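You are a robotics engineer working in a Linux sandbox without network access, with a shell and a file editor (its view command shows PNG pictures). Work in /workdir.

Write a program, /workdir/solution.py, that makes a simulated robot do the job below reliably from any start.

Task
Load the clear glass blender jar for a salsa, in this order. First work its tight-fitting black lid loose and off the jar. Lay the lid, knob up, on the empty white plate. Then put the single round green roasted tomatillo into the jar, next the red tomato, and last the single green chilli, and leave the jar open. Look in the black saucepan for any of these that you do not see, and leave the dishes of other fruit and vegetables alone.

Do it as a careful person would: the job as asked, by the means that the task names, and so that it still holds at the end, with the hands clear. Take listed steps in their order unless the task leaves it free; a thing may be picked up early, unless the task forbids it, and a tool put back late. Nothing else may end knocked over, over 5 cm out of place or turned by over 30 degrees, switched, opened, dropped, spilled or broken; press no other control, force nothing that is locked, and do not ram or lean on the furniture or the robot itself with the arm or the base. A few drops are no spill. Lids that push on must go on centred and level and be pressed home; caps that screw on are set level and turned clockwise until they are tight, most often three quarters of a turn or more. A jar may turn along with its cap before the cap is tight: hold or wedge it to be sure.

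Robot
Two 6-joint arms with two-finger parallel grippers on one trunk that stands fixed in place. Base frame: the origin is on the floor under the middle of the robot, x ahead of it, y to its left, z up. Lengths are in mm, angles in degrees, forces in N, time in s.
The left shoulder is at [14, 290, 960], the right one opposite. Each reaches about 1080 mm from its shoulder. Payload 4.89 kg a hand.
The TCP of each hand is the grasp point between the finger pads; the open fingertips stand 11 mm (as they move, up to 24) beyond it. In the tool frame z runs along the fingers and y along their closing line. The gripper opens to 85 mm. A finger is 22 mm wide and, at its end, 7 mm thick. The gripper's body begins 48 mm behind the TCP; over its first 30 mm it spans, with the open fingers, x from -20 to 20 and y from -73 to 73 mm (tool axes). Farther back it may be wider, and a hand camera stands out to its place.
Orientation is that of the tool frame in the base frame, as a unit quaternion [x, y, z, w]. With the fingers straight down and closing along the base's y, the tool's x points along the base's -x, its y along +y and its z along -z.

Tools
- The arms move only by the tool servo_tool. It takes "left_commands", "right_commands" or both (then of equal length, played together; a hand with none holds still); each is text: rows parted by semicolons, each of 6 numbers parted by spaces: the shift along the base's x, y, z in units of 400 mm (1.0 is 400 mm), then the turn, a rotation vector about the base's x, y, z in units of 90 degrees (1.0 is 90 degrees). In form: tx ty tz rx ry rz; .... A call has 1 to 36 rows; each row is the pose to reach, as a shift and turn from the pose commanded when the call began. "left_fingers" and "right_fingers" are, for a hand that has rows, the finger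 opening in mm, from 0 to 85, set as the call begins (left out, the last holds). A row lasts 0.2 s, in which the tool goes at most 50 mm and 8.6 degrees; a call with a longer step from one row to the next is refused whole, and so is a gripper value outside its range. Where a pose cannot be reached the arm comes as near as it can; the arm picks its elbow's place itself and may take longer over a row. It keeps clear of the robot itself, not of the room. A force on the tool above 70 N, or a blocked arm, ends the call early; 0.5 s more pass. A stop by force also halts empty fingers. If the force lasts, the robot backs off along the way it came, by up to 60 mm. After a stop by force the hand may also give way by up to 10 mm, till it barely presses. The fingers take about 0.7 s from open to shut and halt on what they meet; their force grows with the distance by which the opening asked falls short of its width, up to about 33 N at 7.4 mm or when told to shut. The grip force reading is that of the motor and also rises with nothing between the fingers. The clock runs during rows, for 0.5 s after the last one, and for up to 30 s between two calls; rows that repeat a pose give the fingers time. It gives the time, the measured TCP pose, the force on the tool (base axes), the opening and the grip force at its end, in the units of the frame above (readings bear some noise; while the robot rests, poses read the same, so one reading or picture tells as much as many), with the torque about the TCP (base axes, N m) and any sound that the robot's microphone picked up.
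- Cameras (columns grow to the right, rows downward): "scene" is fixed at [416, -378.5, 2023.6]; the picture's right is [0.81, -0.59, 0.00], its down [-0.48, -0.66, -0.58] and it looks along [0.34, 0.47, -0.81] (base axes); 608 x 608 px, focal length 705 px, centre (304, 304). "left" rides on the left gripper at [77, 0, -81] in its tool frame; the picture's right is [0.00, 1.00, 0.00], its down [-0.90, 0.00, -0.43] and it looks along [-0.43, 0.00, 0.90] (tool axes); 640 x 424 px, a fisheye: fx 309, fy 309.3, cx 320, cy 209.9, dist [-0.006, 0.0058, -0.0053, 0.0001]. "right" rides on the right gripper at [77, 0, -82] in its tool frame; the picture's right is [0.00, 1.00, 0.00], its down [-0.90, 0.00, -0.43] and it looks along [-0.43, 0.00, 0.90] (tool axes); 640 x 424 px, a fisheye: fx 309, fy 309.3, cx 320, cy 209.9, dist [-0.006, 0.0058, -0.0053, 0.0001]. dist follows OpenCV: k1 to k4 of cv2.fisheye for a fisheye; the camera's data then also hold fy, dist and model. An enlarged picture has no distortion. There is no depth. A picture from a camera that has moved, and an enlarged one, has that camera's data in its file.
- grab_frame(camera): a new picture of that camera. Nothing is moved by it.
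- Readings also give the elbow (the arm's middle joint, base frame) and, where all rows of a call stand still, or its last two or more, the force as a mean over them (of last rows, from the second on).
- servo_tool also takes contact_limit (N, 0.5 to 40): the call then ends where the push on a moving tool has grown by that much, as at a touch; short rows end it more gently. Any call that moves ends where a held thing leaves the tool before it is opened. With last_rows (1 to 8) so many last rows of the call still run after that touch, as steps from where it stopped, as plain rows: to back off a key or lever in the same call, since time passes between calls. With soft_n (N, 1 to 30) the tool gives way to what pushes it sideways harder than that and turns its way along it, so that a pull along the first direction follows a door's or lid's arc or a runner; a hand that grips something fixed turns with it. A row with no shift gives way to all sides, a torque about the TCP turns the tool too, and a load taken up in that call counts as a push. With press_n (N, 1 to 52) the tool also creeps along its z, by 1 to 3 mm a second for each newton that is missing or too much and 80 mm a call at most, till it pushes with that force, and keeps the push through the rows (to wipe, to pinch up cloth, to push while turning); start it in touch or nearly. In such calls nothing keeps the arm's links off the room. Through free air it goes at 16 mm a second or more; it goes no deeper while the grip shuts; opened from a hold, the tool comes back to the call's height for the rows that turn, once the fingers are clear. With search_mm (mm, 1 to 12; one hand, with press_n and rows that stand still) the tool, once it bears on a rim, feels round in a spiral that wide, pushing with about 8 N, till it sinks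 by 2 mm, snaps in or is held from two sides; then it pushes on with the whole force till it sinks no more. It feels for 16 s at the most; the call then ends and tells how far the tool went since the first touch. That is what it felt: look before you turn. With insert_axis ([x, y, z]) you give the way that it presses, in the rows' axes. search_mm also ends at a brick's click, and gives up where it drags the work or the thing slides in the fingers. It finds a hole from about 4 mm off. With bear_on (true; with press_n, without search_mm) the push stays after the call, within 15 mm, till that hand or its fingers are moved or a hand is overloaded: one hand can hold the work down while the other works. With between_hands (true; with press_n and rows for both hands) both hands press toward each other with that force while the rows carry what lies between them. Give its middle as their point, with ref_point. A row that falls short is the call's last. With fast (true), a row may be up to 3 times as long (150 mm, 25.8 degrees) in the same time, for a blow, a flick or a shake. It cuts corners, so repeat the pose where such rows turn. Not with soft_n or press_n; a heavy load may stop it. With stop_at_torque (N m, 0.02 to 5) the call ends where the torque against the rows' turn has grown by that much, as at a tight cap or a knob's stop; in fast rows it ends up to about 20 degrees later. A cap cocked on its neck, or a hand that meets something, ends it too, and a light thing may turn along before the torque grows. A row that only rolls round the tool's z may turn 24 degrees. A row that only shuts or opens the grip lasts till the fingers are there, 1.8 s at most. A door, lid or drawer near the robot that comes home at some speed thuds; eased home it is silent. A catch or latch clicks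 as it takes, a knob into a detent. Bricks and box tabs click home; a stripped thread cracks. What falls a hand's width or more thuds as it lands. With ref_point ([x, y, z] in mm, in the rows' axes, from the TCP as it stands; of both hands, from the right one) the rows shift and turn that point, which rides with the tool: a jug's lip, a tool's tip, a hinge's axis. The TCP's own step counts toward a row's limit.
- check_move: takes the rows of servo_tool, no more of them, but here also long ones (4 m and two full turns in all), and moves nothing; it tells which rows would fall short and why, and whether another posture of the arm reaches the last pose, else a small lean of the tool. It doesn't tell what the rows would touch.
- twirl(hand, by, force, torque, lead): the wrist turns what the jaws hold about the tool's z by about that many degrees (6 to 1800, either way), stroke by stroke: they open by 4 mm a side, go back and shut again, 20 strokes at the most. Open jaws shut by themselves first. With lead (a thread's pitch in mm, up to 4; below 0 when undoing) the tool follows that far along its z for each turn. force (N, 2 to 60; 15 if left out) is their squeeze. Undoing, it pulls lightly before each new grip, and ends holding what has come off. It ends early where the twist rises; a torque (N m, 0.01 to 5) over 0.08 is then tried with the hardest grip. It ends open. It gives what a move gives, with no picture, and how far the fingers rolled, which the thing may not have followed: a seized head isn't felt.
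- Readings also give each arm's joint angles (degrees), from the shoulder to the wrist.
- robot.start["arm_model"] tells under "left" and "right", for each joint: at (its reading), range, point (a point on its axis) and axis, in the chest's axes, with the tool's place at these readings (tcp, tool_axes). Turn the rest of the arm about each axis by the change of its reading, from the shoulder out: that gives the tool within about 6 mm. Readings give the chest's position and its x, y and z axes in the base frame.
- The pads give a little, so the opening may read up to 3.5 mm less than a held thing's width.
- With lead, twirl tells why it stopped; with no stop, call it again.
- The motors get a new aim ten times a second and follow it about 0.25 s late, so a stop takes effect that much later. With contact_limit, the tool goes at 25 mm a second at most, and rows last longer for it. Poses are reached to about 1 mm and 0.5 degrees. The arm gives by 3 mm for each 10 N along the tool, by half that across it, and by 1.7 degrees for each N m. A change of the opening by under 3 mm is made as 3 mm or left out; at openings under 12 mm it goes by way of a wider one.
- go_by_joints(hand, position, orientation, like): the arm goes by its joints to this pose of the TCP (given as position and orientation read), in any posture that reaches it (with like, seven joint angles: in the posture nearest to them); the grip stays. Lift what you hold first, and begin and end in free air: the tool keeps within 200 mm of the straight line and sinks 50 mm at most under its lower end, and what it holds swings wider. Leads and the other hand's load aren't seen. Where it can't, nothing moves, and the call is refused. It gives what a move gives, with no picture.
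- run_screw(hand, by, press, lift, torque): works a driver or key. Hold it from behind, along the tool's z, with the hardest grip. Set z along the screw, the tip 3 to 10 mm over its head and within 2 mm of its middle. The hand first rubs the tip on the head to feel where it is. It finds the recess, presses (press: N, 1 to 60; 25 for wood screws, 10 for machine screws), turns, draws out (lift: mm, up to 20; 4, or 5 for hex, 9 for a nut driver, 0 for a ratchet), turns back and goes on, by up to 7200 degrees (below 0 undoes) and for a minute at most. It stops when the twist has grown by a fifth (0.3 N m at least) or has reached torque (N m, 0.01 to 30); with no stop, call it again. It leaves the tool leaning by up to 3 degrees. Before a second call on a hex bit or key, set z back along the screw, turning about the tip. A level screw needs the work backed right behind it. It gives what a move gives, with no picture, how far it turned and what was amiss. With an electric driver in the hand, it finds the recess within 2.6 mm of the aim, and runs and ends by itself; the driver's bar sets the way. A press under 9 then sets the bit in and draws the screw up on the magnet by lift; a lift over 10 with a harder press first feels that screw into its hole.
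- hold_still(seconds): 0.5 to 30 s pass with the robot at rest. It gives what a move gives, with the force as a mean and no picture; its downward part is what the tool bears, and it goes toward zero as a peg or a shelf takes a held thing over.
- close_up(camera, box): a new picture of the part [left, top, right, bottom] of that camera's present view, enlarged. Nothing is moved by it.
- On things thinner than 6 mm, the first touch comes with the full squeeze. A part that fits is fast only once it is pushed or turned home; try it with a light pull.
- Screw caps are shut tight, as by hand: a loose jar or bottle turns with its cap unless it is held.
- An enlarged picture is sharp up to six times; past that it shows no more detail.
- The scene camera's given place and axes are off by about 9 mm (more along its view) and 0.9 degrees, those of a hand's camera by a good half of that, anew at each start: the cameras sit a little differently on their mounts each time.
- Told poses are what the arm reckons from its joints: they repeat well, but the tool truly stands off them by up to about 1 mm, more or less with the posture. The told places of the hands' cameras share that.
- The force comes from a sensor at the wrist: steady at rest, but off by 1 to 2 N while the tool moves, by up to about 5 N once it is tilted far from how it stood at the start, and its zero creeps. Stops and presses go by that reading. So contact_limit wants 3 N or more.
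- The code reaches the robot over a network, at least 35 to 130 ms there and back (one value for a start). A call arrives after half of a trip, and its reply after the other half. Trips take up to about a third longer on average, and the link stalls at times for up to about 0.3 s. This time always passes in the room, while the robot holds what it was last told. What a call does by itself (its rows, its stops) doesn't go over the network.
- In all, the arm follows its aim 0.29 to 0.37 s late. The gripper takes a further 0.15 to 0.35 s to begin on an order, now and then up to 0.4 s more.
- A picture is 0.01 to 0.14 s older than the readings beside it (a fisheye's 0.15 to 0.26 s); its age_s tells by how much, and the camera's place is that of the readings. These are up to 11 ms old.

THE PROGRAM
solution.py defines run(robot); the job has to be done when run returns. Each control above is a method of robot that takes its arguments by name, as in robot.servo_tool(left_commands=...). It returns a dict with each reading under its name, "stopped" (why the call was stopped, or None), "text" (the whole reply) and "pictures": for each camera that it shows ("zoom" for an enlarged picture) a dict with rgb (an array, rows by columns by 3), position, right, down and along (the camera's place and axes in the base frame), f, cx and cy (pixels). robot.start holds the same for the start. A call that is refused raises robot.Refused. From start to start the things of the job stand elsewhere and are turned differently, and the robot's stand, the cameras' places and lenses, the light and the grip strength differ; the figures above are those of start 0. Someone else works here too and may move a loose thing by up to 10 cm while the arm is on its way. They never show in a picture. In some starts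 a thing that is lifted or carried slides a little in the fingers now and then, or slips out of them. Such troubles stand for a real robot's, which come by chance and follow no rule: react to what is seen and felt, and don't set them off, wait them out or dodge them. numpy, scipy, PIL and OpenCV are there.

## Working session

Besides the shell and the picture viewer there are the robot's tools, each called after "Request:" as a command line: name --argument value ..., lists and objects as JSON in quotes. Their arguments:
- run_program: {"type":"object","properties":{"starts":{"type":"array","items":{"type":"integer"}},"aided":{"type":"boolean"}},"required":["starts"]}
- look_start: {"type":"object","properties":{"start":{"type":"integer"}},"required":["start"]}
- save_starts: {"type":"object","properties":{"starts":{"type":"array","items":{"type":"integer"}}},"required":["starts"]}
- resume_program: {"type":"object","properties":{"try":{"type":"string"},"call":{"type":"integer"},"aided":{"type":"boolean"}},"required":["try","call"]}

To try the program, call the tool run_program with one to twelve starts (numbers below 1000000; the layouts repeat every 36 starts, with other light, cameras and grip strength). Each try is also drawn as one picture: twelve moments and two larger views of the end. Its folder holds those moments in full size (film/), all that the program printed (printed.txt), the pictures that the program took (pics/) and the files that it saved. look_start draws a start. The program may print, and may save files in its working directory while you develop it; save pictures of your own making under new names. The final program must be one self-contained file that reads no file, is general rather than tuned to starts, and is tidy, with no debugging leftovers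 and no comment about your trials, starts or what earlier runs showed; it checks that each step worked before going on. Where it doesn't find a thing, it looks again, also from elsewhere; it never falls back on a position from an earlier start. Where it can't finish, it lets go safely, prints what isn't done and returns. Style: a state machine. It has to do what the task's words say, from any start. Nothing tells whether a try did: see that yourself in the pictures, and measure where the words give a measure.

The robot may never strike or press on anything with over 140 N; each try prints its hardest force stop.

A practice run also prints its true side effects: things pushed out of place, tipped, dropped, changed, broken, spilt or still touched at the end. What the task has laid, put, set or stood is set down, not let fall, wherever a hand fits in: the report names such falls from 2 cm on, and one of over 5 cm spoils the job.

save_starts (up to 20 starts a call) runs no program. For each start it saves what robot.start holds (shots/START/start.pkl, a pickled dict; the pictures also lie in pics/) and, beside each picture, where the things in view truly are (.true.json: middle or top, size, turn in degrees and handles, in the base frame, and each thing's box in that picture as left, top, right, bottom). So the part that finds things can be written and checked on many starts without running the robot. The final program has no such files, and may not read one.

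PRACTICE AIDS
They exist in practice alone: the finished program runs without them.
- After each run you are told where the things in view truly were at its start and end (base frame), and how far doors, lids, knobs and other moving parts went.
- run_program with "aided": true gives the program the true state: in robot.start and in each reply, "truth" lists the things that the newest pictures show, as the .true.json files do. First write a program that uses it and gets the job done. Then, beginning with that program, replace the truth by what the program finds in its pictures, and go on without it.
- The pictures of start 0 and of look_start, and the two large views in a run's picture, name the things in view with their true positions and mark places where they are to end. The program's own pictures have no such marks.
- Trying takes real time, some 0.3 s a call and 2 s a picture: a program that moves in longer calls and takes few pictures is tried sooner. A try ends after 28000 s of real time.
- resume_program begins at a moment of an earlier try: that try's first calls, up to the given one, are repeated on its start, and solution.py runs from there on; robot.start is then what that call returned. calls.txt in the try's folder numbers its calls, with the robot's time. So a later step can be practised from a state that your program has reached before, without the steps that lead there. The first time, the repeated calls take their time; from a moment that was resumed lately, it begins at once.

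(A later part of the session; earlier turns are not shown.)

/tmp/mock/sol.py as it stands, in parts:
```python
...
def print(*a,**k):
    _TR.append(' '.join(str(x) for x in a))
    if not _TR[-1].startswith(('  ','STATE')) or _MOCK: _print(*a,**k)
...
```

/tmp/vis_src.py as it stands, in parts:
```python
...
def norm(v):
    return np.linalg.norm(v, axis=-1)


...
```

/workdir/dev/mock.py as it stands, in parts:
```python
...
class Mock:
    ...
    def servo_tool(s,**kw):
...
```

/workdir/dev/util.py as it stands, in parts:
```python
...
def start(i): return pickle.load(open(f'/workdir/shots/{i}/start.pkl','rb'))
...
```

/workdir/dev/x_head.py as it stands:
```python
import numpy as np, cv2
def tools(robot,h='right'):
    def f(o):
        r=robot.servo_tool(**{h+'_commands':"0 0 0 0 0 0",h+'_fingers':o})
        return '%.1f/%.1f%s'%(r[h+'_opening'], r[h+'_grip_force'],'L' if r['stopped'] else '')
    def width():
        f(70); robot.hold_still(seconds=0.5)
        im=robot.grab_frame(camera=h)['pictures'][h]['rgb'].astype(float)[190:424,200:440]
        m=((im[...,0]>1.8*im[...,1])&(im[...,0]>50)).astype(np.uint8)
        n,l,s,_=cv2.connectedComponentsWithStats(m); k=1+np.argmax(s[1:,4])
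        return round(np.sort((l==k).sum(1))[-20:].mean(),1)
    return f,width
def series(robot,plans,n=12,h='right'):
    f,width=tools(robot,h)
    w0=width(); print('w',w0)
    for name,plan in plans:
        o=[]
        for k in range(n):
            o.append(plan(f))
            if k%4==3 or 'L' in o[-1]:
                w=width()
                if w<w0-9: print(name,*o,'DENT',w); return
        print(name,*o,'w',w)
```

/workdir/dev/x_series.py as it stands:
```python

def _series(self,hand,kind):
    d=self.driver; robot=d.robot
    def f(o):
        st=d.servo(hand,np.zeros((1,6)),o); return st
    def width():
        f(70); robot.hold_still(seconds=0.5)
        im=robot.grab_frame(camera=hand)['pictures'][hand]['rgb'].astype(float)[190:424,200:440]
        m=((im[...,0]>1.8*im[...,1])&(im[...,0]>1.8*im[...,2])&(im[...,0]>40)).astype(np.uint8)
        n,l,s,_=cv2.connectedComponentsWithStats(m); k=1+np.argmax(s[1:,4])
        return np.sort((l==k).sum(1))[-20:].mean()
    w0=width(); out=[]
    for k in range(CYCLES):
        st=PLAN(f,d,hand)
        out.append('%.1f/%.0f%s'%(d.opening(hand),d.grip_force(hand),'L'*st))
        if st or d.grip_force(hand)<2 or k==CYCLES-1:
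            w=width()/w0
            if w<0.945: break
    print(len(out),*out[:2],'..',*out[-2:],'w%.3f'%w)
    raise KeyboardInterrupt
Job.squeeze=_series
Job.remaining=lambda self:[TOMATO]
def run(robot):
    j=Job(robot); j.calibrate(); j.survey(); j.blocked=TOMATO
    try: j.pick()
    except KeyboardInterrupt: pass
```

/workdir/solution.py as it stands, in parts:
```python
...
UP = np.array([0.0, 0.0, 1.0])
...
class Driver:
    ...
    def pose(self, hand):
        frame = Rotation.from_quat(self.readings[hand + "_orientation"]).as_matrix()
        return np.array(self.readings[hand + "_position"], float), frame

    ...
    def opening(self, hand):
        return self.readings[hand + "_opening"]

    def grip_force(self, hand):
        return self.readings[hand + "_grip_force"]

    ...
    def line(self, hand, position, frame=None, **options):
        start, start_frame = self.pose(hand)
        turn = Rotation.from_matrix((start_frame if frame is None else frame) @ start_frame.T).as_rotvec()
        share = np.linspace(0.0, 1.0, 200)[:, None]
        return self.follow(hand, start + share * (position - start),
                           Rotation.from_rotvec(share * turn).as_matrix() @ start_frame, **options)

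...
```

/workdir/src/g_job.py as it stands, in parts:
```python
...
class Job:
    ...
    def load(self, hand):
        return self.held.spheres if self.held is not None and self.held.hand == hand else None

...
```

Request:
run_program --starts '[231,221,228,230,57,58,172,141]' --aided true

```text
start 231: the program ran to its end; ended at 70 s after 53 calls; force stops 0; side effects: plum tomato broken; picture: runs/059_start231/film.png
truly, at the start (base frame, mm): blender jar middle [774.0, 42.0, 1017.0], turned 96.0 degrees; blender lid middle [777.0, 18.0, 1150.0], turned 96.0 degrees; enamel plate middle [879.0, 575.0, 911.0], turned 75.0 degrees; roasted tomatillo middle [889.0, -335.0, 964.0], turned -93.0 degrees; plum tomato middle [851.0, -255.0, 972.0], turned -95.0 degrees; jalapeno chilli middle [841.0, 337.0, 911.0], turned -110.0 degrees
truly, at the end (base frame, mm): blender jar middle [774.0, 42.0, 1017.0], turned 96.0 degrees; blender lid middle [777.0, 18.0, 1150.0], turned 96.0 degrees; enamel plate middle [879.0, 575.0, 911.0], turned 75.0 degrees; roasted tomatillo middle [889.0, -335.0, 964.0], turned -93.0 degrees; plum tomato middle [849.0, -255.0, 972.0], turned -95.0 degrees; jalapeno chilli middle [841.0, 337.0, 911.0], turned -110.0 degrees; saucepan middle [903.0, -358.0, 1005.0], turned -52.0 degrees; oven light button middle [640.0, -280.0, 830.0], slid to -0.0 (shut 0.0, open 4.0); oven knob middle [637.0, -215.0, 834.0], turned to 0.0 degrees (shut 0.0, open 240.0); blender rotor middle [777.0, 18.0, 928.0], turned to -0.0 degrees (shut 0.0, open 360.0); front left burner knob middle [636.0, -425.0, 836.0], turned to 0.0 degrees (shut 0.0, open 160.0); comal griddle middle [982.0, -619.0, 959.0], turned -68.0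 degrees; back left burner knob middle [636.0, -513.0, 836.0], turned to 0.0 degrees (shut 0.0, open 160.0); centre burner knob middle [636.0, -601.0, 836.0], turned to 0.0 degrees (shut 0.0, open 160.0)
truly, parts that move: oven light button slides from 0 (shut) to 4 (open) mm: -0 at the start, -0 to -0 on the way, -0 at the end; oven knob turns from 0 (shut) to 240 (open) degrees: 0 at the start, 0 to 0 on the way, 0 at the end; blender rotor turns from 0 (shut) to 360 (open) degrees: -0 at the start, -0 to -0 on the way, -0 at the end; front left burner knob turns from 0 (shut) to 160 (open) degrees: 0 at the start, 0 to 0 on the way, 0 at the end; back left burner knob turns from 0 (shut) to 160 (open) degrees: 0 at the start, 0 to 0 on the way, 0 at the end; centre burner knob turns from 0 (shut) to 160 (open) degrees: 0 at the start, 0 to 0 on the way, 0 at the end
2 39.2/18 43.7/0 .. 39.2/18 43.7/0 w0.891

start 221: the program ran to its end; ended at 135 s after 101 calls; force stops 0; side effects: none; picture: runs/059_start221/film.png
truly, at the start (base frame, mm): blender jar middle [798.0, 82.0, 1017.0], turned -159.0 degrees; blender lid middle [820.0, 91.0, 1150.0], turned -159.0 degrees; enamel plate middle [795.0, 455.0, 911.0], turned 149.0 degrees; roasted tomatillo middle [889.0, -285.0, 964.0], turned -93.0 degrees; plum tomato middle [851.0, -205.0, 972.0], turned -95.0 degrees; jalapeno chilli middle [853.0, 258.0, 911.0], turned 4.0 degrees
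truly, at the end (base frame, mm): blender jar middle [798.0, 82.0, 1017.0], turned -159.0 degrees; blender lid middle [820.0, 91.0, 1150.0], turned -159.0 degrees; enamel plate middle [795.0, 455.0, 911.0], turned 149.0 degrees; roasted tomatillo middle [889.0, -285.0, 964.0], turned -93.0 degrees; plum tomato middle [850.0, -204.0, 972.0], turned -95.0 degrees; jalapeno chilli middle [853.0, 258.0, 911.0], turned 4.0 degrees; saucepan middle [903.0, -308.0, 1005.0], turned -52.0 degrees; oven light button middle [640.0, -230.0, 830.0], slid to -0.0 (shut 0.0, open 4.0); oven knob middle [637.0, -165.0, 834.0], turned to 0.0 degrees (shut 0.0, open 240.0); blender rotor middle [820.0, 91.0, 928.0], turned to -0.0 degrees (shut 0.0, open 360.0); front left burner knob middle [636.0, -375.0, 836.0], turned to 0.0 degrees (shut 0.0, open 160.0); comal griddle middle [982.0, -569.0, 959.0], turned -68.0 degrees; back left burner knob middle [636.0, -463.0, 836.0], turned to 0.0 degrees (shut 0.0, open 160.0); herb jar middle [1165.0, 62.0, 1004.0], turned -70.0 degrees; lid middle [1165.0, 62.0, 1089.0], turned -70.0 degrees; centre burner knob middle [636.0, -551.0, 836.0], turned to 0.0 degrees (shut 0.0, open 160.0)
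truly, parts that move: oven light button slides from 0 (shut) to 4 (open) mm: -0 at the start, -0 to -0 on the way, -0 at the end; oven knob turns from 0 (shut) to 240 (open) degrees: 0 at the start, 0 to 0 on the way, 0 at the end; blender rotor turns from 0 (shut) to 360 (open) degrees: -0 at the start, -0 to -0 on the way, -0 at the end; front left burner knob turns from 0 (shut) to 160 (open) degrees: 0 at the start, 0 to 0 on the way, 0 at the end; back left burner knob turns from 0 (shut) to 160 (open) degrees: 0 at the start, 0 to 0 on the way, 0 at the end; centre burner knob turns from 0 (shut) to 160 (open) degrees: 0 at the start, 0 to 0 on the way, 0 at the end
14 46.0/4 44.7/8 .. 45.2/8 45.2/8 w0.962

start 228: the program ran to its end; ended at 68 s after 52 calls; force stops 0; side effects: none; picture: runs/059_start228/film.png
truly, at the start (base frame, mm): blender jar middle [913.0, 66.0, 1017.0], turned -81.0 degrees; blender lid middle [909.0, 90.0, 1150.0], turned -81.0 degrees; enamel plate middle [926.0, 581.0, 911.0], turned 106.0 degrees; roasted tomatillo middle [939.0, -335.0, 964.0], turned -93.0 degrees; plum tomato middle [901.0, -255.0, 972.0], turned -95.0 degrees; jalapeno chilli middle [950.0, 321.0, 911.0], turned 90.0 degrees
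truly, at the end (base frame, mm): blender jar middle [913.0, 66.0, 1017.0], turned -81.0 degrees; blender lid middle [909.0, 90.0, 1150.0], turned -81.0 degrees; enamel plate middle [926.0, 581.0, 911.0], turned 106.0 degrees; roasted tomatillo middle [939.0, -335.0, 964.0], turned -93.0 degrees; plum tomato middle [899.0, -255.0, 972.0], turned -95.0 degrees; jalapeno chilli middle [950.0, 321.0, 911.0], turned 90.0 degrees; saucepan middle [953.0, -358.0, 1005.0], turned -52.0 degrees; oven light button middle [690.0, -280.0, 830.0], slid to -0.0 (shut 0.0, open 4.0); oven knob middle [687.0, -215.0, 834.0], turned to 0.0 degrees (shut 0.0, open 240.0); front left burner knob middle [686.0, -425.0, 836.0], turned to 0.0 degrees (shut 0.0, open 160.0); comal griddle middle [1032.0, -620.0, 959.0], turned -68.0 degrees; blender rotor middle [909.0, 90.0, 928.0], turned to -0.0 degrees (shut 0.0, open 360.0); back left burner knob middle [686.0, -513.0, 836.0], turned to 0.0 degrees (shut 0.0, open 160.0); centre burner knob middle [686.0, -601.0, 836.0], turned to 0.0 degrees (shut 0.0, open 160.0)
truly, parts that move: oven light button slides from 0 (shut) to 4 (open) mm: -0 at the start, -0 to -0 on the way, -0 at the end; oven knob turns from 0 (shut) to 240 (open) degrees: 0 at the start, 0 to 0 on the way, 0 at the end; front left burner knob turns from 0 (shut) to 160 (open) degrees: 0 at the start, 0 to 0 on the way, 0 at the end; blender rotor turns from 0 (shut) to 360 (open) degrees: -0 at the start, -0 to -0 on the way, -0 at the end; back left burner knob turns from 0 (shut) to 160 (open) degrees: 0 at the start, 0 to 0 on the way, 0 at the end; centre burner knob turns from 0 (shut) to 160 (open) degrees: 0 at the start, 0 to 0 on the way, 0 at the end
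1 47.2/14L .. 47.2/14L w0.765

start 230: the program ran to its end; ended at 97 s after 72 calls; force stops 0; side effects: plum tomato broken; picture: runs/059_start230/film.png
truly, at the start (base frame, mm): blender jar middle [769.0, 111.0, 1017.0], turned -3.0 degrees; blender lid middle [745.0, 113.0, 1150.0], turned -3.0 degrees; enamel plate middle [786.0, 548.0, 911.0], turned -41.0 degrees; roasted tomatillo middle [889.0, -285.0, 964.0], turned -93.0 degrees; plum tomato middle [851.0, -205.0, 972.0], turned -95.0 degrees; jalapeno chilli middle [936.0, 184.0, 911.0], turned -97.0 degrees
truly, at the end (base frame, mm): blender jar middle [769.0, 111.0, 1017.0], turned -3.0 degrees; blender lid middle [745.0, 113.0, 1150.0], turned -3.0 degrees; enamel plate middle [786.0, 548.0, 911.0], turned -41.0 degrees; roasted tomatillo middle [889.0, -285.0, 964.0], turned -93.0 degrees; plum tomato middle [850.0, -205.0, 972.0], turned -94.0 degrees; jalapeno chilli middle [936.0, 184.0, 911.0], turned -97.0 degrees; saucepan middle [903.0, -308.0, 1005.0], turned -52.0 degrees; oven light button middle [640.0, -230.0, 830.0], slid to -0.0 (shut 0.0, open 4.0); oven knob middle [637.0, -165.0, 834.0], turned to 0.0 degrees (shut 0.0, open 240.0); front left burner knob middle [636.0, -375.0, 836.0], turned to 0.0 degrees (shut 0.0, open 160.0); blender rotor middle [745.0, 113.0, 928.0], turned to -0.0 degrees (shut 0.0, open 360.0); comal griddle middle [982.0, -569.0, 959.0], turned -68.0 degrees; back left burner knob middle [636.0, -463.0, 836.0], turned to 0.0 degrees (shut 0.0, open 160.0); centre burner knob middle [636.0, -551.0, 836.0], turned to 0.0 degrees (shut 0.0, open 160.0)
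truly, parts that move: oven light button slides from 0 (shut) to 4 (open) mm: -0 at the start, -0 to -0 on the way, -0 at the end; oven knob turns from 0 (shut) to 240 (open) degrees: 0 at the start, 0 to 0 on the way, 0 at the end; front left burner knob turns from 0 (shut) to 160 (open) degrees: 0 at the start, 0 to 0 on the way, 0 at the end; blender rotor turns from 0 (shut) to 360 (open) degrees: -0 at the start, -0 to -0 on the way, -0 at the end; back left burner knob turns from 0 (shut) to 160 (open) degrees: 0 at the start, 0 to 0 on the way, 0 at the end; centre burner knob turns from 0 (shut) to 160 (open) degrees: 0 at the start, 0 to 0 on the way, 0 at the end
6 45.6/1L 45.1/5 .. 41.6/24 44.1/0 w0.913

start 57: the program ran to its end; ended at 68 s after 53 calls; force stops 0; side effects: plum tomato broken; picture: runs/059_start57/film.png
truly, at the start (base frame, mm): blender jar middle [797.0, 115.0, 1017.0], turned -20.0 degrees; blender lid middle [774.0, 124.0, 1150.0], turned -20.0 degrees; enamel plate middle [823.0, 396.0, 911.0], turned 7.0 degrees; roasted tomatillo middle [939.0, -285.0, 964.0], turned -93.0 degrees; plum tomato middle [901.0, -205.0, 972.0], turned -95.0 degrees; jalapeno chilli middle [1036.0, 528.0, 911.0], turned -93.0 degrees
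truly, at the end (base frame, mm): blender jar middle [797.0, 115.0, 1017.0], turned -20.0 degrees; blender lid middle [774.0, 124.0, 1150.0], turned -20.0 degrees; enamel plate middle [823.0, 396.0, 911.0], turned 7.0 degrees; roasted tomatillo middle [939.0, -285.0, 964.0], turned -93.0 degrees; plum tomato middle [899.0, -205.0, 972.0], turned -94.0 degrees; jalapeno chilli middle [1036.0, 528.0, 911.0], turned -93.0 degrees; saucepan middle [953.0, -308.0, 1005.0], turned -52.0 degrees; oven light button middle [690.0, -230.0, 830.0], slid to -0.0 (shut 0.0, open 4.0); oven knob middle [687.0, -165.0, 834.0], turned to 0.0 degrees (shut 0.0, open 240.0); front left burner knob middle [686.0, -375.0, 836.0], turned to 0.0 degrees (shut 0.0, open 160.0); comal griddle middle [1032.0, -570.0, 959.0], turned -68.0 degrees; blender rotor middle [774.0, 124.0, 928.0], turned to -0.0 degrees (shut 0.0, open 360.0); back left burner knob middle [686.0, -463.0, 836.0], turned to 0.0 degrees (shut 0.0, open 160.0); centre burner knob middle [686.0, -551.0, 836.0], turned to 0.0 degrees (shut 0.0, open 160.0)
truly, parts that move: hood fan switch slides from 0 (shut) to 35 (open) mm: 0 at the start, 0 to 0 on the way, 0 at the end; oven light button slides from 0 (shut) to 4 (open) mm: -0 at the start, -0 to -0 on the way, -0 at the end; oven knob turns from 0 (shut) to 240 (open) degrees: 0 at the start, 0 to 0 on the way, 0 at the end; front left burner knob turns from 0 (shut) to 160 (open) degrees: 0 at the start, 0 to 0 on the way, 0 at the end; blender rotor turns from 0 (shut) to 360 (open) degrees: -0 at the start, -0 to -0 on the way, -0 at the end; back left burner knob turns from 0 (shut) to 160 (open) degrees: 0 at the start, 0 to 0 on the way, 0 at the end; centre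 burner knob turns from 0 (shut) to 160 (open) degrees: 0 at the start, 0 to 0 on the way, 0 at the end
2 46.2/7 43.5/1L .. 46.2/7 43.5/1L w0.922

start 58: the program ran to its end; ended at 85 s after 64 calls; force stops 0; side effects: none; picture: runs/059_start58/film.png
truly, at the start (base frame, mm): blender jar middle [735.0, 208.0, 1017.0], turned -172.0 degrees; blender lid middle [759.0, 211.0, 1150.0], turned -172.0 degrees; enamel plate middle [769.0, 502.0, 911.0], turned -175.0 degrees; roasted tomatillo middle [889.0, -284.0, 964.0], turned -93.0 degrees; plum tomato middle [851.0, -205.0, 972.0], turned -95.0 degrees; jalapeno chilli middle [1002.0, 164.0, 911.0], turned 173.0 degrees
truly, at the end (base frame, mm): blender jar middle [735.0, 208.0, 1017.0], turned -172.0 degrees; blender lid middle [759.0, 211.0, 1150.0], turned -172.0 degrees; enamel plate middle [769.0, 502.0, 911.0], turned -175.0 degrees; roasted tomatillo middle [889.0, -284.0, 964.0], turned -93.0 degrees; plum tomato middle [849.0, -205.0, 972.0], turned -94.0 degrees; jalapeno chilli middle [1002.0, 164.0, 911.0], turned 173.0 degrees; saucepan middle [903.0, -308.0, 1005.0], turned -52.0 degrees; oven light button middle [640.0, -230.0, 830.0], slid to -0.0 (shut 0.0, open 4.0); oven knob middle [637.0, -165.0, 834.0], turned to 0.0 degrees (shut 0.0, open 240.0); front left burner knob middle [637.0, -375.0, 836.0], turned to 0.0 degrees (shut 0.0, open 160.0); comal griddle middle [982.0, -569.0, 959.0], turned -68.0 degrees; back left burner knob middle [637.0, -463.0, 836.0], turned to 0.0 degrees (shut 0.0, open 160.0); blender rotor middle [759.0, 211.0, 928.0], turned to -0.0 degrees (shut 0.0, open 360.0); centre burner knob middle [637.0, -551.0, 836.0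], turned to 0.0 degrees (shut 0.0, open 160.0)
truly, parts that move: hood fan switch slides from 0 (shut) to 35 (open) mm: 0 at the start, 0 to 0 on the way, 0 at the end; hood light switch slides from 0 (shut) to 35 (open) mm: 0 at the start, 0 to 0 on the way, 0 at the end; oven light button slides from 0 (shut) to 4 (open) mm: -0 at the start, -0 to -0 on the way, -0 at the end; oven knob turns from 0 (shut) to 240 (open) degrees: 0 at the start, 0 to 0 on the way, 0 at the end; front left burner knob turns from 0 (shut) to 160 (open) degrees: 0 at the start, 0 to 0 on the way, 0 at the end; back left burner knob turns from 0 (shut) to 160 (open) degrees: 0 at the start, 0 to 0 on the way, 0 at the end; blender rotor turns from 0 (shut) to 360 (open) degrees: -0 at the start, -0 to -0 on the way, -0 at the end; centre burner knob turns from 0 (shut) to 160 (open) degrees: 0 at the start, 0 to 0 on the way, 0 at the end
4 45.6/5 54.3/1 .. 45.3/11 44.4/0L w0.940

start 172: the program ran to its end; ended at 158 s after 107 calls; force stops 0; side effects: none; picture: runs/059_start172/film.png
truly, at the start (base frame, mm): blender jar middle [881.0, -34.0, 1017.0], turned 54.0 degrees; blender lid middle [867.0, -53.0, 1150.0], turned 54.0 degrees; enamel plate middle [697.0, 401.0, 911.0], turned -166.0 degrees; roasted tomatillo middle [839.0, -435.0, 964.0], turned -93.0 degrees; plum tomato middle [800.0, -355.0, 972.0], turned -95.0 degrees; jalapeno chilli middle [961.0, 202.0, 911.0], turned 141.0 degrees
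truly, at the end (base frame, mm): blender jar middle [881.0, -34.0, 1017.0], turned 54.0 degrees; blender lid middle [867.0, -53.0, 1150.0], turned 54.0 degrees; enamel plate middle [697.0, 401.0, 911.0], turned -166.0 degrees; roasted tomatillo middle [839.0, -435.0, 964.0], turned -93.0 degrees; plum tomato middle [801.0, -355.0, 972.0], turned -96.0 degrees; jalapeno chilli middle [961.0, 202.0, 911.0], turned 141.0 degrees; saucepan middle [853.0, -458.0, 1005.0], turned -52.0 degrees; oven light button middle [590.0, -380.0, 830.0], slid to -0.0 (shut 0.0, open 4.0); oven knob middle [587.0, -315.0, 834.0], turned to 0.0 degrees (shut 0.0, open 240.0); front left burner knob middle [586.0, -525.0, 836.0], turned to 0.0 degrees (shut 0.0, open 160.0); blender rotor middle [867.0, -53.0, 928.0], turned to -0.0 degrees (shut 0.0, open 360.0); comal griddle middle [932.0, -719.0, 959.0], turned -68.0 degrees; back left burner knob middle [586.0, -613.0, 836.0], turned to 0.0 degrees (shut 0.0, open 160.0); centre burner knob middle [586.0, -701.0, 836.0], turned to 0.0 degrees (shut 0.0, open 160.0)
truly, parts that move: oven light button slides from 0 (shut) to 4 (open) mm: -0 at the start, -0 to -0 on the way, -0 at the end; oven knob turns from 0 (shut) to 240 (open) degrees: 0 at the start, 0 to 0 on the way, 0 at the end; blender rotor turns from 0 (shut) to 360 (open) degrees: -0 at the start, -0 to -0 on the way, -0 at the end; front left burner knob turns from 0 (shut) to 160 (open) degrees: 0 at the start, 0 to 0 on the way, 0 at the end; back left burner knob turns from 0 (shut) to 160 (open) degrees: 0 at the start, 0 to 0 on the way, 0 at the end; centre burner knob turns from 0 (shut) to 160 (open) degrees: 0 at the start, 0 to 0 on the way, 0 at the end
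14 45.9/7 46.5/5 .. 45.9/7 45.9/7 w1.067

start 141: the program ran to its end; ended at 68 s after 55 calls; force stops 0; side effects: plum tomato broken; picture: runs/059_start141/film.png
truly, at the start (base frame, mm): blender jar middle [855.0, 73.0, 1017.0], turned 142.0 degrees; blender lid middle [874.0, 59.0, 1150.0], turned 142.0 degrees; enamel plate middle [856.0, 715.0, 911.0], turned -31.0 degrees; roasted tomatillo middle [939.0, -285.0, 964.0], turned -93.0 degrees; plum tomato middle [901.0, -205.0, 972.0], turned -95.0 degrees; jalapeno chilli middle [1000.0, 293.0, 911.0], turned -18.0 degrees
truly, at the end (base frame, mm): blender jar middle [855.0, 73.0, 1017.0], turned 142.0 degrees; blender lid middle [874.0, 59.0, 1150.0], turned 142.0 degrees; enamel plate middle [856.0, 715.0, 911.0], turned -31.0 degrees; roasted tomatillo middle [939.0, -285.0, 964.0], turned -93.0 degrees; plum tomato middle [901.0, -205.0, 972.0], turned -95.0 degrees; jalapeno chilli middle [1000.0, 293.0, 911.0], turned -18.0 degrees; saucepan middle [953.0, -308.0, 1005.0], turned -52.0 degrees; oven light button middle [690.0, -230.0, 830.0], slid to -0.0 (shut 0.0, open 4.0); oven knob middle [687.0, -165.0, 834.0], turned to 0.0 degrees (shut 0.0, open 240.0); blender rotor middle [874.0, 59.0, 928.0], turned to -0.0 degrees (shut 0.0, open 360.0); front left burner knob middle [686.0, -375.0, 836.0], turned to 0.0 degrees (shut 0.0, open 160.0); comal griddle middle [1032.0, -570.0, 959.0], turned -68.0 degrees; back left burner knob middle [686.0, -463.0, 836.0], turned to 0.0 degrees (shut 0.0, open 160.0); centre burner knob middle [686.0, -551.0, 836.0], turned to 0.0 degrees (shut 0.0, open 160.0)
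truly, parts that move: blender rotor turns from 0 (shut) to 360 (open) degrees: -0 at the start, -0 to -0 on the way, -0 at the end; oven light button slides from 0 (shut) to 4 (open) mm: -0 at the start, -0 to -0 on the way, -0 at the end; oven knob turns from 0 (shut) to 240 (open) degrees: 0 at the start, 0 to 0 on the way, 0 at the end; front left burner knob turns from 0 (shut) to 160 (open) degrees: 0 at the start, 0 to 0 on the way, 0 at the end; back left burner knob turns from 0 (shut) to 160 (open) degrees: 0 at the start, 0 to 0 on the way, 0 at the end; centre burner knob turns from 0 (shut) to 160 (open) degrees: 0 at the start, 0 to 0 on the way, 0 at the end
2 45.9/4 43.9/0L .. 45.9/4 43.9/0L w0.913
```

```bash
cd /workdir && python - <<'E'
import pickle,glob,os,numpy as np
out=[]
for d in sorted(glob.glob('runs/016*')+glob.glob('runs/019*')+glob.glob('runs/020*')):
    if not os.path.exists(d+'/log.pkl'): continue
    A=pickle.load(open(d+'/log.pkl','rb')); s=[]; lat=[]
    for p,e in zip(A,A[1:]):
        if 'clock' not in e['r'] or 'clock' not in p['r']: continue
        dt=e['r']['clock']-p['r']['clock']
        if e['name']=='hold_still': lat.append(dt)
        f=e['kw'].get('right_fingers')
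        if f is not None and round(f,1) in(53.3,50.3,47.3,44.3,41.3): s.append('%.1f'%dt)
    if s: print(d[5:].replace('start',''),'hold %.2f'%min(lat or [0]),*s[-5:],end=' | ')
print()
R=[]
for d in sorted(glob.glob('runs/03[0-8]*')):
    if not os.path.exists(d+'/log.pkl'): continue
    A=pickle.load(open(d+'/log.pkl','rb')); fr=[]; lat=[]; sq=None
    for p,e in zip(A,A[1:]):
        if 'clock' not in e['r'] or 'clock' not in p['r']: continue
        dt=e['r']['clock']-p['r']['clock']
        if e['name']=='hold_still': lat.append(dt)
        for h in('left','right'):
            f=e['kw'].get(h+'_fingers')
            if f is not None and round(f,1) in(39.0,50.0,29.0,55.0): fr.append(dt)
            if f is not None and round(f,1)==41.3 and sq is None and h=='right' and e['r'][h+'_opening']>42: sq=(dt,e['r'][h+'_opening'],e['r'][h+'_grip_force'])
    if fr and lat and sq: R.append((np.median(fr)-np.mean(lat),d[9:].replace('start',''),np.mean(lat),sq))
for r in sorted(R): print('%s %.2f %.2f %.1f %.1f/%.0f'%(r[1],r[0],r[2],*r[3]),end=' | ')
E
```

```text
016_0 hold 1.10 1.3 1.6 1.6 1.9 1.3 | 016_10 hold 1.10 1.3 1.5 1.4 1.3 1.1 | 016_13 hold 1.00 1.4 1.5 1.4 1.3 | 016_17 hold 1.00 1.2 1.4 1.4 1.8 | 016_20 hold 1.10 1.5 1.4 1.5 1.0 1.3 | 016_3 hold 1.10 1.3 1.5 1.6 1.3 | 016_30 hold 1.10 1.5 1.6 1.7 2.1 2.1 | 016_4 hold 1.10 1.4 1.6 1.6 1.3 1.6 | 019_41 hold 1.10 1.4 1.7 1.6 2.3 1.8 | 019_43 hold 1.00 1.3 1.7 1.6 1.3 1.4 | 019_44 hold 1.00 1.3 1.5 1.5 1.9 1.7 | 019_45 hold 1.10 1.3 1.4 1.5 1.1 1.3 | 019_48 hold 1.10 1.3 1.5 1.5 1.3 1.1 | 019_49 hold 1.00 1.3 1.5 1.5 1.1 | 019_53 hold 1.10 1.3 1.6 1.6 1.2 1.1 | 019_66 hold 1.00 1.3 1.6 1.6 1.3 1.5 | 020_50 hold 1.00 1.6 1.3 1.6 1.5 1.4 | 020_51 hold 1.00 1.2 1.4 1.4 1.6 1.7 | 020_52 hold 1.00 1.1 1.5 1.6 1.1 | 020_54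 hold 1.00 1.3 1.5 1.5 1.1 1.9 | 020_55 hold 1.00 1.3 1.3 1.6 1.7 1.3 | 020_56 hold 1.10 1.3 1.6 1.5 1.8 1.8 | 020_57 hold 1.00 1.4 1.4 2.1 0.8 1.5 | 020_58 hold 1.10 1.6 1.7 2.1 1.0 2.0 | 020_59 hold 1.10 1.5 1.5 2.3 1.0 2.3 | 020_60 hold 1.00 1.3 1.5 1.5 1.3 1.3 | 020_61 hold 1.10 1.4 1.5 1.6 1.6 1.3 | 020_62 hold 1.00 1.3 1.4 1.5 1.2 1.2 | 
206 0.15 1.15 2.1 44.8/13 | 196 0.20 1.10 2.0 44.7/10 | 200 0.20 1.15 2.0 44.5/10 | 216 0.20 1.10 1.3 47.2/12 | 209 0.20 1.10 1.3 44.7/8 | 229 0.20 1.00 2.0 45.0/7 | 218 0.25 1.05 1.3 44.5/10 | 225 0.25 1.15 2.3 44.4/9 | 214 0.25 1.15 2.0 46.0/11 | 229 0.25 1.05 2.0 45.3/9 | 144 0.25 1.05 1.4 44.0/13 | 193 0.25 1.10 1.8 44.8/11 | 222 0.25 1.05 1.4 44.4/11 | 155 0.25 1.05 2.0 44.4/9 | 177 0.25 1.10 2.0 44.4/13 | 227 0.25 1.05 1.2 45.2/10 | 197 0.30 1.10 2.0 45.6/14 | 220 0.30 1.00 1.2 44.7/7 | 230 0.30 1.20 1.3 44.1/12 | 231 0.30 1.10 2.0 47.9/2 | 212 0.30 1.10 1.3 44.9/7 | 223 0.30 1.10 1.3 44.9/10 | 181 0.30 1.00 1.9 44.5/10 | 132 0.30 1.10 2.1 44.4/8 | 227 0.35 1.05 2.0 45.6/10 | 221 0.35 1.05 1.9 44.5/12 | 155 0.35 1.05 2.0 45.2/10 | 187 0.35 1.15 2.1 43.9/12 | 215 0.35 1.15 2.2 44.8/11 | 244 0.35 1.05 1.9 44.9/14 | 182 0.35 1.05 1.3 45.2/11 | 207 0.35 1.05 1.9 45.5/11 | 210 0.35 1.05 1.2 44.8/8 | 224 0.35 1.05 1.3 44.8/11 | 161 0.40 1.10 1.9 44.5/14 | 171 0.40 1.10 2.0 44.8/11 | 188 0.40 1.10 1.3 44.9/9 | 194 0.40 1.10 1.3 44.4/8 | 157 0.40 1.10 1.3 44.4/9 | 173 0.40 1.10 2.0 44.0/11 | 184 0.40 1.10 2.1 44.9/11 | 203 0.40 1.10 1.7 43.7/5 | 230 0.40 1.10 1.9 44.1/6 | 141 0.40 1.05 2.1 43.6/11 | 150 0.40 1.00 2.1 46.8/14 | 189 0.40 1.10 1.3 45.5/11 | 202 0.40 1.00 1.3 45.3/12 | 208 0.40 1.10 1.4 45.6/7 | 217 0.40 1.10 1.6 44.8/8 | 226 0.40 1.10 1.3 44.4/9 | 154 0.45 1.15 1.5 44.8/14 | 159 0.45 1.05 2.0 44.8/10 | 168 0.45 1.05 1.3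 44.4/10 | 179 0.45 1.15 2.0 44.4/15 | 205 0.45 1.05 1.9 44.8/9 | 121 0.45 1.10 1.4 44.7/9 | 136 0.45 1.05 2.2 45.3/13 | 147 0.45 1.05 2.0 45.5/12 | 161 0.45 1.05 1.9 44.1/14 | 166 0.45 1.05 1.4 44.8/10 | 172 0.45 1.15 1.6 45.1/13 | 192 0.45 1.05 1.3 45.9/9 | 242 0.45 1.05 1.5 45.6/14 | 172 0.45 1.15 1.5 45.1/13 | 185 0.50 1.10 1.4 45.5/11 | 201 0.50 1.05 2.2 44.9/10 | 171 0.50 1.00 2.0 44.8/14 | 204 0.50 1.00 1.1 44.9/8 | 211 0.50 1.00 1.3 45.2/11 | 219 0.50 1.10 1.7 45.6/13 | 232 0.50 1.00 1.3 45.1/7 | 228 0.50 1.10 2.1 44.4/14 | 213 0.55 1.00 2.0 44.4/13 | 
```

```bash
cd /workdir && python - <<'E'
import pickle,glob,os,numpy as np
from scipy.spatial.transform import Rotation as R
res={}
for d in sorted(glob.glob('runs/0[23]*')):
    if not os.path.exists(d+'/log.pkl') or d>'runs/039': continue
    L=[e for e in pickle.load(open(d+'/log.pkl','rb')) if e['name']=='servo_tool']
    o=[]
    for name in('roasted tomatillo','plum tomato','jalapeno chilli','blender lid'):
        for h in('left','right'):
            P=[]
            for e in L:
                t=e['truth'].get(name)
                if t is None: continue
                F=R.from_quat(e['r'][h+'_orientation']).as_matrix(); c=(np.array(t['centre'])-e['r'][h+'_position'])@F
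                if e['r'][h+'_grip_force']>3 and np.linalg.norm(c)<45: P.append(c)
                elif P:
                    dd=np.linalg.norm(np.array(P)-P[0],axis=1).max(); P=[]
                    if dd>3.5: o.append('%s %.0f'%(name.split()[-1],dd))
    res.setdefault(int(d.split('start')[1]),[]).extend(o)
print(len(res),{k:v for k,v in res.items() if v})
print({k:res.get(k) for k in(57,58,59,141,203,228,230,231,221,172)})
E
```

```text
102 {69: ['chilli 8'], 78: ['tomato 7'], 181: ['chilli 4'], 188: ['lid 4'], 196: ['tomato 5'], 141: ['lid 4'], 202: ['tomato 7'], 210: ['chilli 7'], 222: ['tomatillo 4'], 226: ['tomato 5']}
{57: [], 58: [], 59: [], 141: ['lid 4'], 203: [], 228: [], 230: [], 231: [], 221: [], 172: []}
```

```bash
cd /workdir && cat dev/x_head.py - > solution.py <<'E'
def run(robot):
    T=[robot.start['clock']]
    def c(rows,o=None,**k):
        if o is not None: k['right_fingers']=o
        r=robot.servo_tool(right_commands=rows,**k); d=r['clock']-T[0]; T[0]=r['clock']
        return '%s:%.1fs %.1f/%.1f%s|'%(o,d,r['right_opening'],r['right_grip_force'],'L' if r['stopped'] else '')
    Z="0 0 0 0 0 0"
    c(Z,70); c("0 0 0.1 0 0 0;0 0 0.2 0 0 0")
    def rows(n,s): return ';'.join("0 0 %.4f 0 0 0"%(s*0.005*(k+1)) for k in range(n))
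    seq=(None,50,44,70,50,46,70)
    for name,n,k in (('move3',3,{}),('move8',8,{}),('limit',1,{'contact_limit':20}),('soft',1,{'soft_n':20}),('torque',1,{'stop_at_torque':3})):
        print(name,*[c(rows(n,(-1)**i),o,**k) for i,o in enumerate(seq)])
    print('still5',*[c(';'.join([Z]*5),o) for o in seq])
    print('roll',*[c("0 0 0 0 0 %.3f"%(0.02*(-1)**i),o) for i,o in enumerate(seq)])
    print('press',*[c(Z,o,press_n=1)+c("0 0 0.02 0 0 0")[:0] for o in seq[:4]])
E
```

```text
(no output)
```

Request:
resume_program --try "037_start231" --call 137

```text
start 231: the program ran to its end; ended at 290 s after 59 calls; force stops 0; side effects: none; picture: runs/060_start231/film.png
truly, at the start (base frame, mm): blender jar middle [774.0, 42.0, 1017.0], turned 96.0 degrees; blender lid middle [777.0, 18.0, 1150.0], turned 96.0 degrees; enamel plate middle [879.0, 575.0, 911.0], turned 75.0 degrees; roasted tomatillo middle [889.0, -335.0, 964.0], turned -93.0 degrees; plum tomato middle [851.0, -255.0, 972.0], turned -95.0 degrees; jalapeno chilli middle [841.0, 337.0, 911.0], turned -110.0 degrees
truly, at the end (base frame, mm): blender jar middle [861.0, 21.0, 1017.0], turned 92.0 degrees; blender lid middle [878.0, 576.0, 927.0], turned -176.0 degrees; enamel plate middle [879.0, 575.0, 911.0], turned 75.0 degrees; roasted tomatillo middle [838.0, -12.0, 940.0], turned -53.0 degrees; plum tomato middle [851.0, -255.0, 972.0], turned -95.0 degrees; jalapeno chilli middle [841.0, 337.0, 911.0], turned -110.0 degrees; saucepan middle [903.0, -358.0, 1005.0], turned -52.0 degrees; blender rotor middle [862.0, -3.0, 928.0], turned to 0.0 degrees (shut 0.0, open 360.0); oven light button middle [640.0, -280.0, 830.0], slid to -0.0 (shut 0.0, open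 4.0); oven knob middle [637.0, -215.0, 834.0], turned to 0.0 degrees (shut 0.0, open 240.0); comal griddle middle [982.0, -619.0, 959.0], turned -68.0 degrees; front left burner knob middle [636.0, -425.0, 836.0], turned to 0.0 degrees (shut 0.0, open 160.0); back left burner knob middle [636.0, -513.0, 836.0], turned to 0.0 degrees (shut 0.0, open 160.0)
truly, parts that move: blender rotor turns from 0 (shut) to 360 (open) degrees: 0 at the start, 0 to 0 on the way, 0 at the end; oven light button slides from 0 (shut) to 4 (open) mm: -0 at the start, -0 to -0 on the way, -0 at the end; oven knob turns from 0 (shut) to 240 (open) degrees: 0 at the start, 0 to 0 on the way, 0 at the end; front left burner knob turns from 0 (shut) to 160 (open) degrees: 0 at the start, 0 to 0 on the way, 0 at the end; back left burner knob turns from 0 (shut) to 160 (open) degrees: 0 at the start, 0 to 0 on the way, 0 at the end; centre burner knob turns from 0 (shut) to 160 (open) degrees: 0 at the start, 0 to 0 on the way, 0 at the end
move3 None:1.3s 70.3/0.1| 50:1.3s 50.4/0.1| 44:1.3s 44.5/0.1| 70:1.4s 70.3/0.1| 50:1.3s 50.4/0.0| 46:1.3s 46.5/0.0| 70:1.3s 70.3/0.1|
move8 None:2.3s 70.3/0.1| 50:2.3s 50.4/0.1| 44:2.3s 44.5/0.0| 70:2.3s 70.3/0.0| 50:2.3s 50.4/0.0| 46:2.3s 46.5/0.1| 70:2.3s 70.3/0.1|
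limit None:0.9s 70.3/0.0| 50:1.6s 50.4/0.1| 44:1.5s 44.5/0.0| 70:1.6s 70.3/0.1| 50:1.5s 50.4/0.1| 46:1.6s 46.5/0.0| 70:1.5s 70.3/0.0|
soft None:1.0s 70.3/0.1| 50:1.5s 50.4/0.1| 44:1.6s 44.5/0.1| 70:1.5s 70.3/0.1| 50:1.6s 50.4/0.1| 46:1.5s 46.5/0.1| 70:1.6s 70.3/0.0|
torque None:0.9s 70.3/0.1| 50:1.5s 50.4/0.1| 44:1.6s 44.5/0.1| 70:1.6s 70.3/0.1| 50:1.5s 50.4/0.1| 46:1.5s 46.5/0.0| 70:1.6s 70.3/0.1|
still5 None:1.7s 70.3/0.0| 50:2.1s 50.4/0.1| 44:1.9s 44.5/0.0| 70:2.4s 70.3/0.1| 50:2.1s 50.4/0.1| 46:2.1s 46.5/0.1| 70:2.1s 70.3/0.0|
roll None:0.9s 70.3/0.0| 50:1.5s 50.4/0.1| 44:1.6s 44.5/0.1| 70:1.5s 70.3/0.0| 50:1.6s 50.4/0.1| 46:1.5s 46.5/0.0| 70:1.6s 70.3/0.1|
press None:0.9s 70.3/0.0| 50:1.5s 50.4/0.0| 44:1.1s 44.5/0.1| 70:1.3s 70.3/0.0|
```

```bash
cd /workdir && python - <<'E'
s=open('dev/x_series.py').read()
a=s.index("    w0=width(); out=[]"); b=s.index("    raise KeyboardInterrupt")
s=s[:a]+'''    w0=width()
    for name,plan,n in PLANS:
        out=[]
        for k in range(n):
            st=plan(f,d,hand)
            out.append('%.1f/%.0f%s'%(d.opening(hand),d.grip_force(hand),'L'*st))
            if st or d.grip_force(hand)<2 or k==n-1 or d.opening(hand)<43.6:
                w=width()/w0
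                if w<0.935: break
        print(name,*out,'w%.3f'%w)
        if w<0.935: break
'''+s[b:]
open('dev/x_series.py','w').write(s)
E
cat > dev/x_B.py <<'E'
def wedge(f,d,hand):
    f(56); p=d.pose(hand)[0] if not hasattr(d,'p0') else d.p0; d.p0=p
    d.line(hand,p+26*UP); f(45.6)
    d.line(hand,p,step=4.0); return bool(d.readings['stopped'])
def b0(f,d,hand):
    f(62); return f(50)|f(41.3)
PLANS=[('wedge',wedge,6),('b0',b0,8)]
E
cat src/[a-g]_*.py dev/x_B.py dev/x_series.py > solution.py; python -c "import solution"
```

```text
(no output)
```

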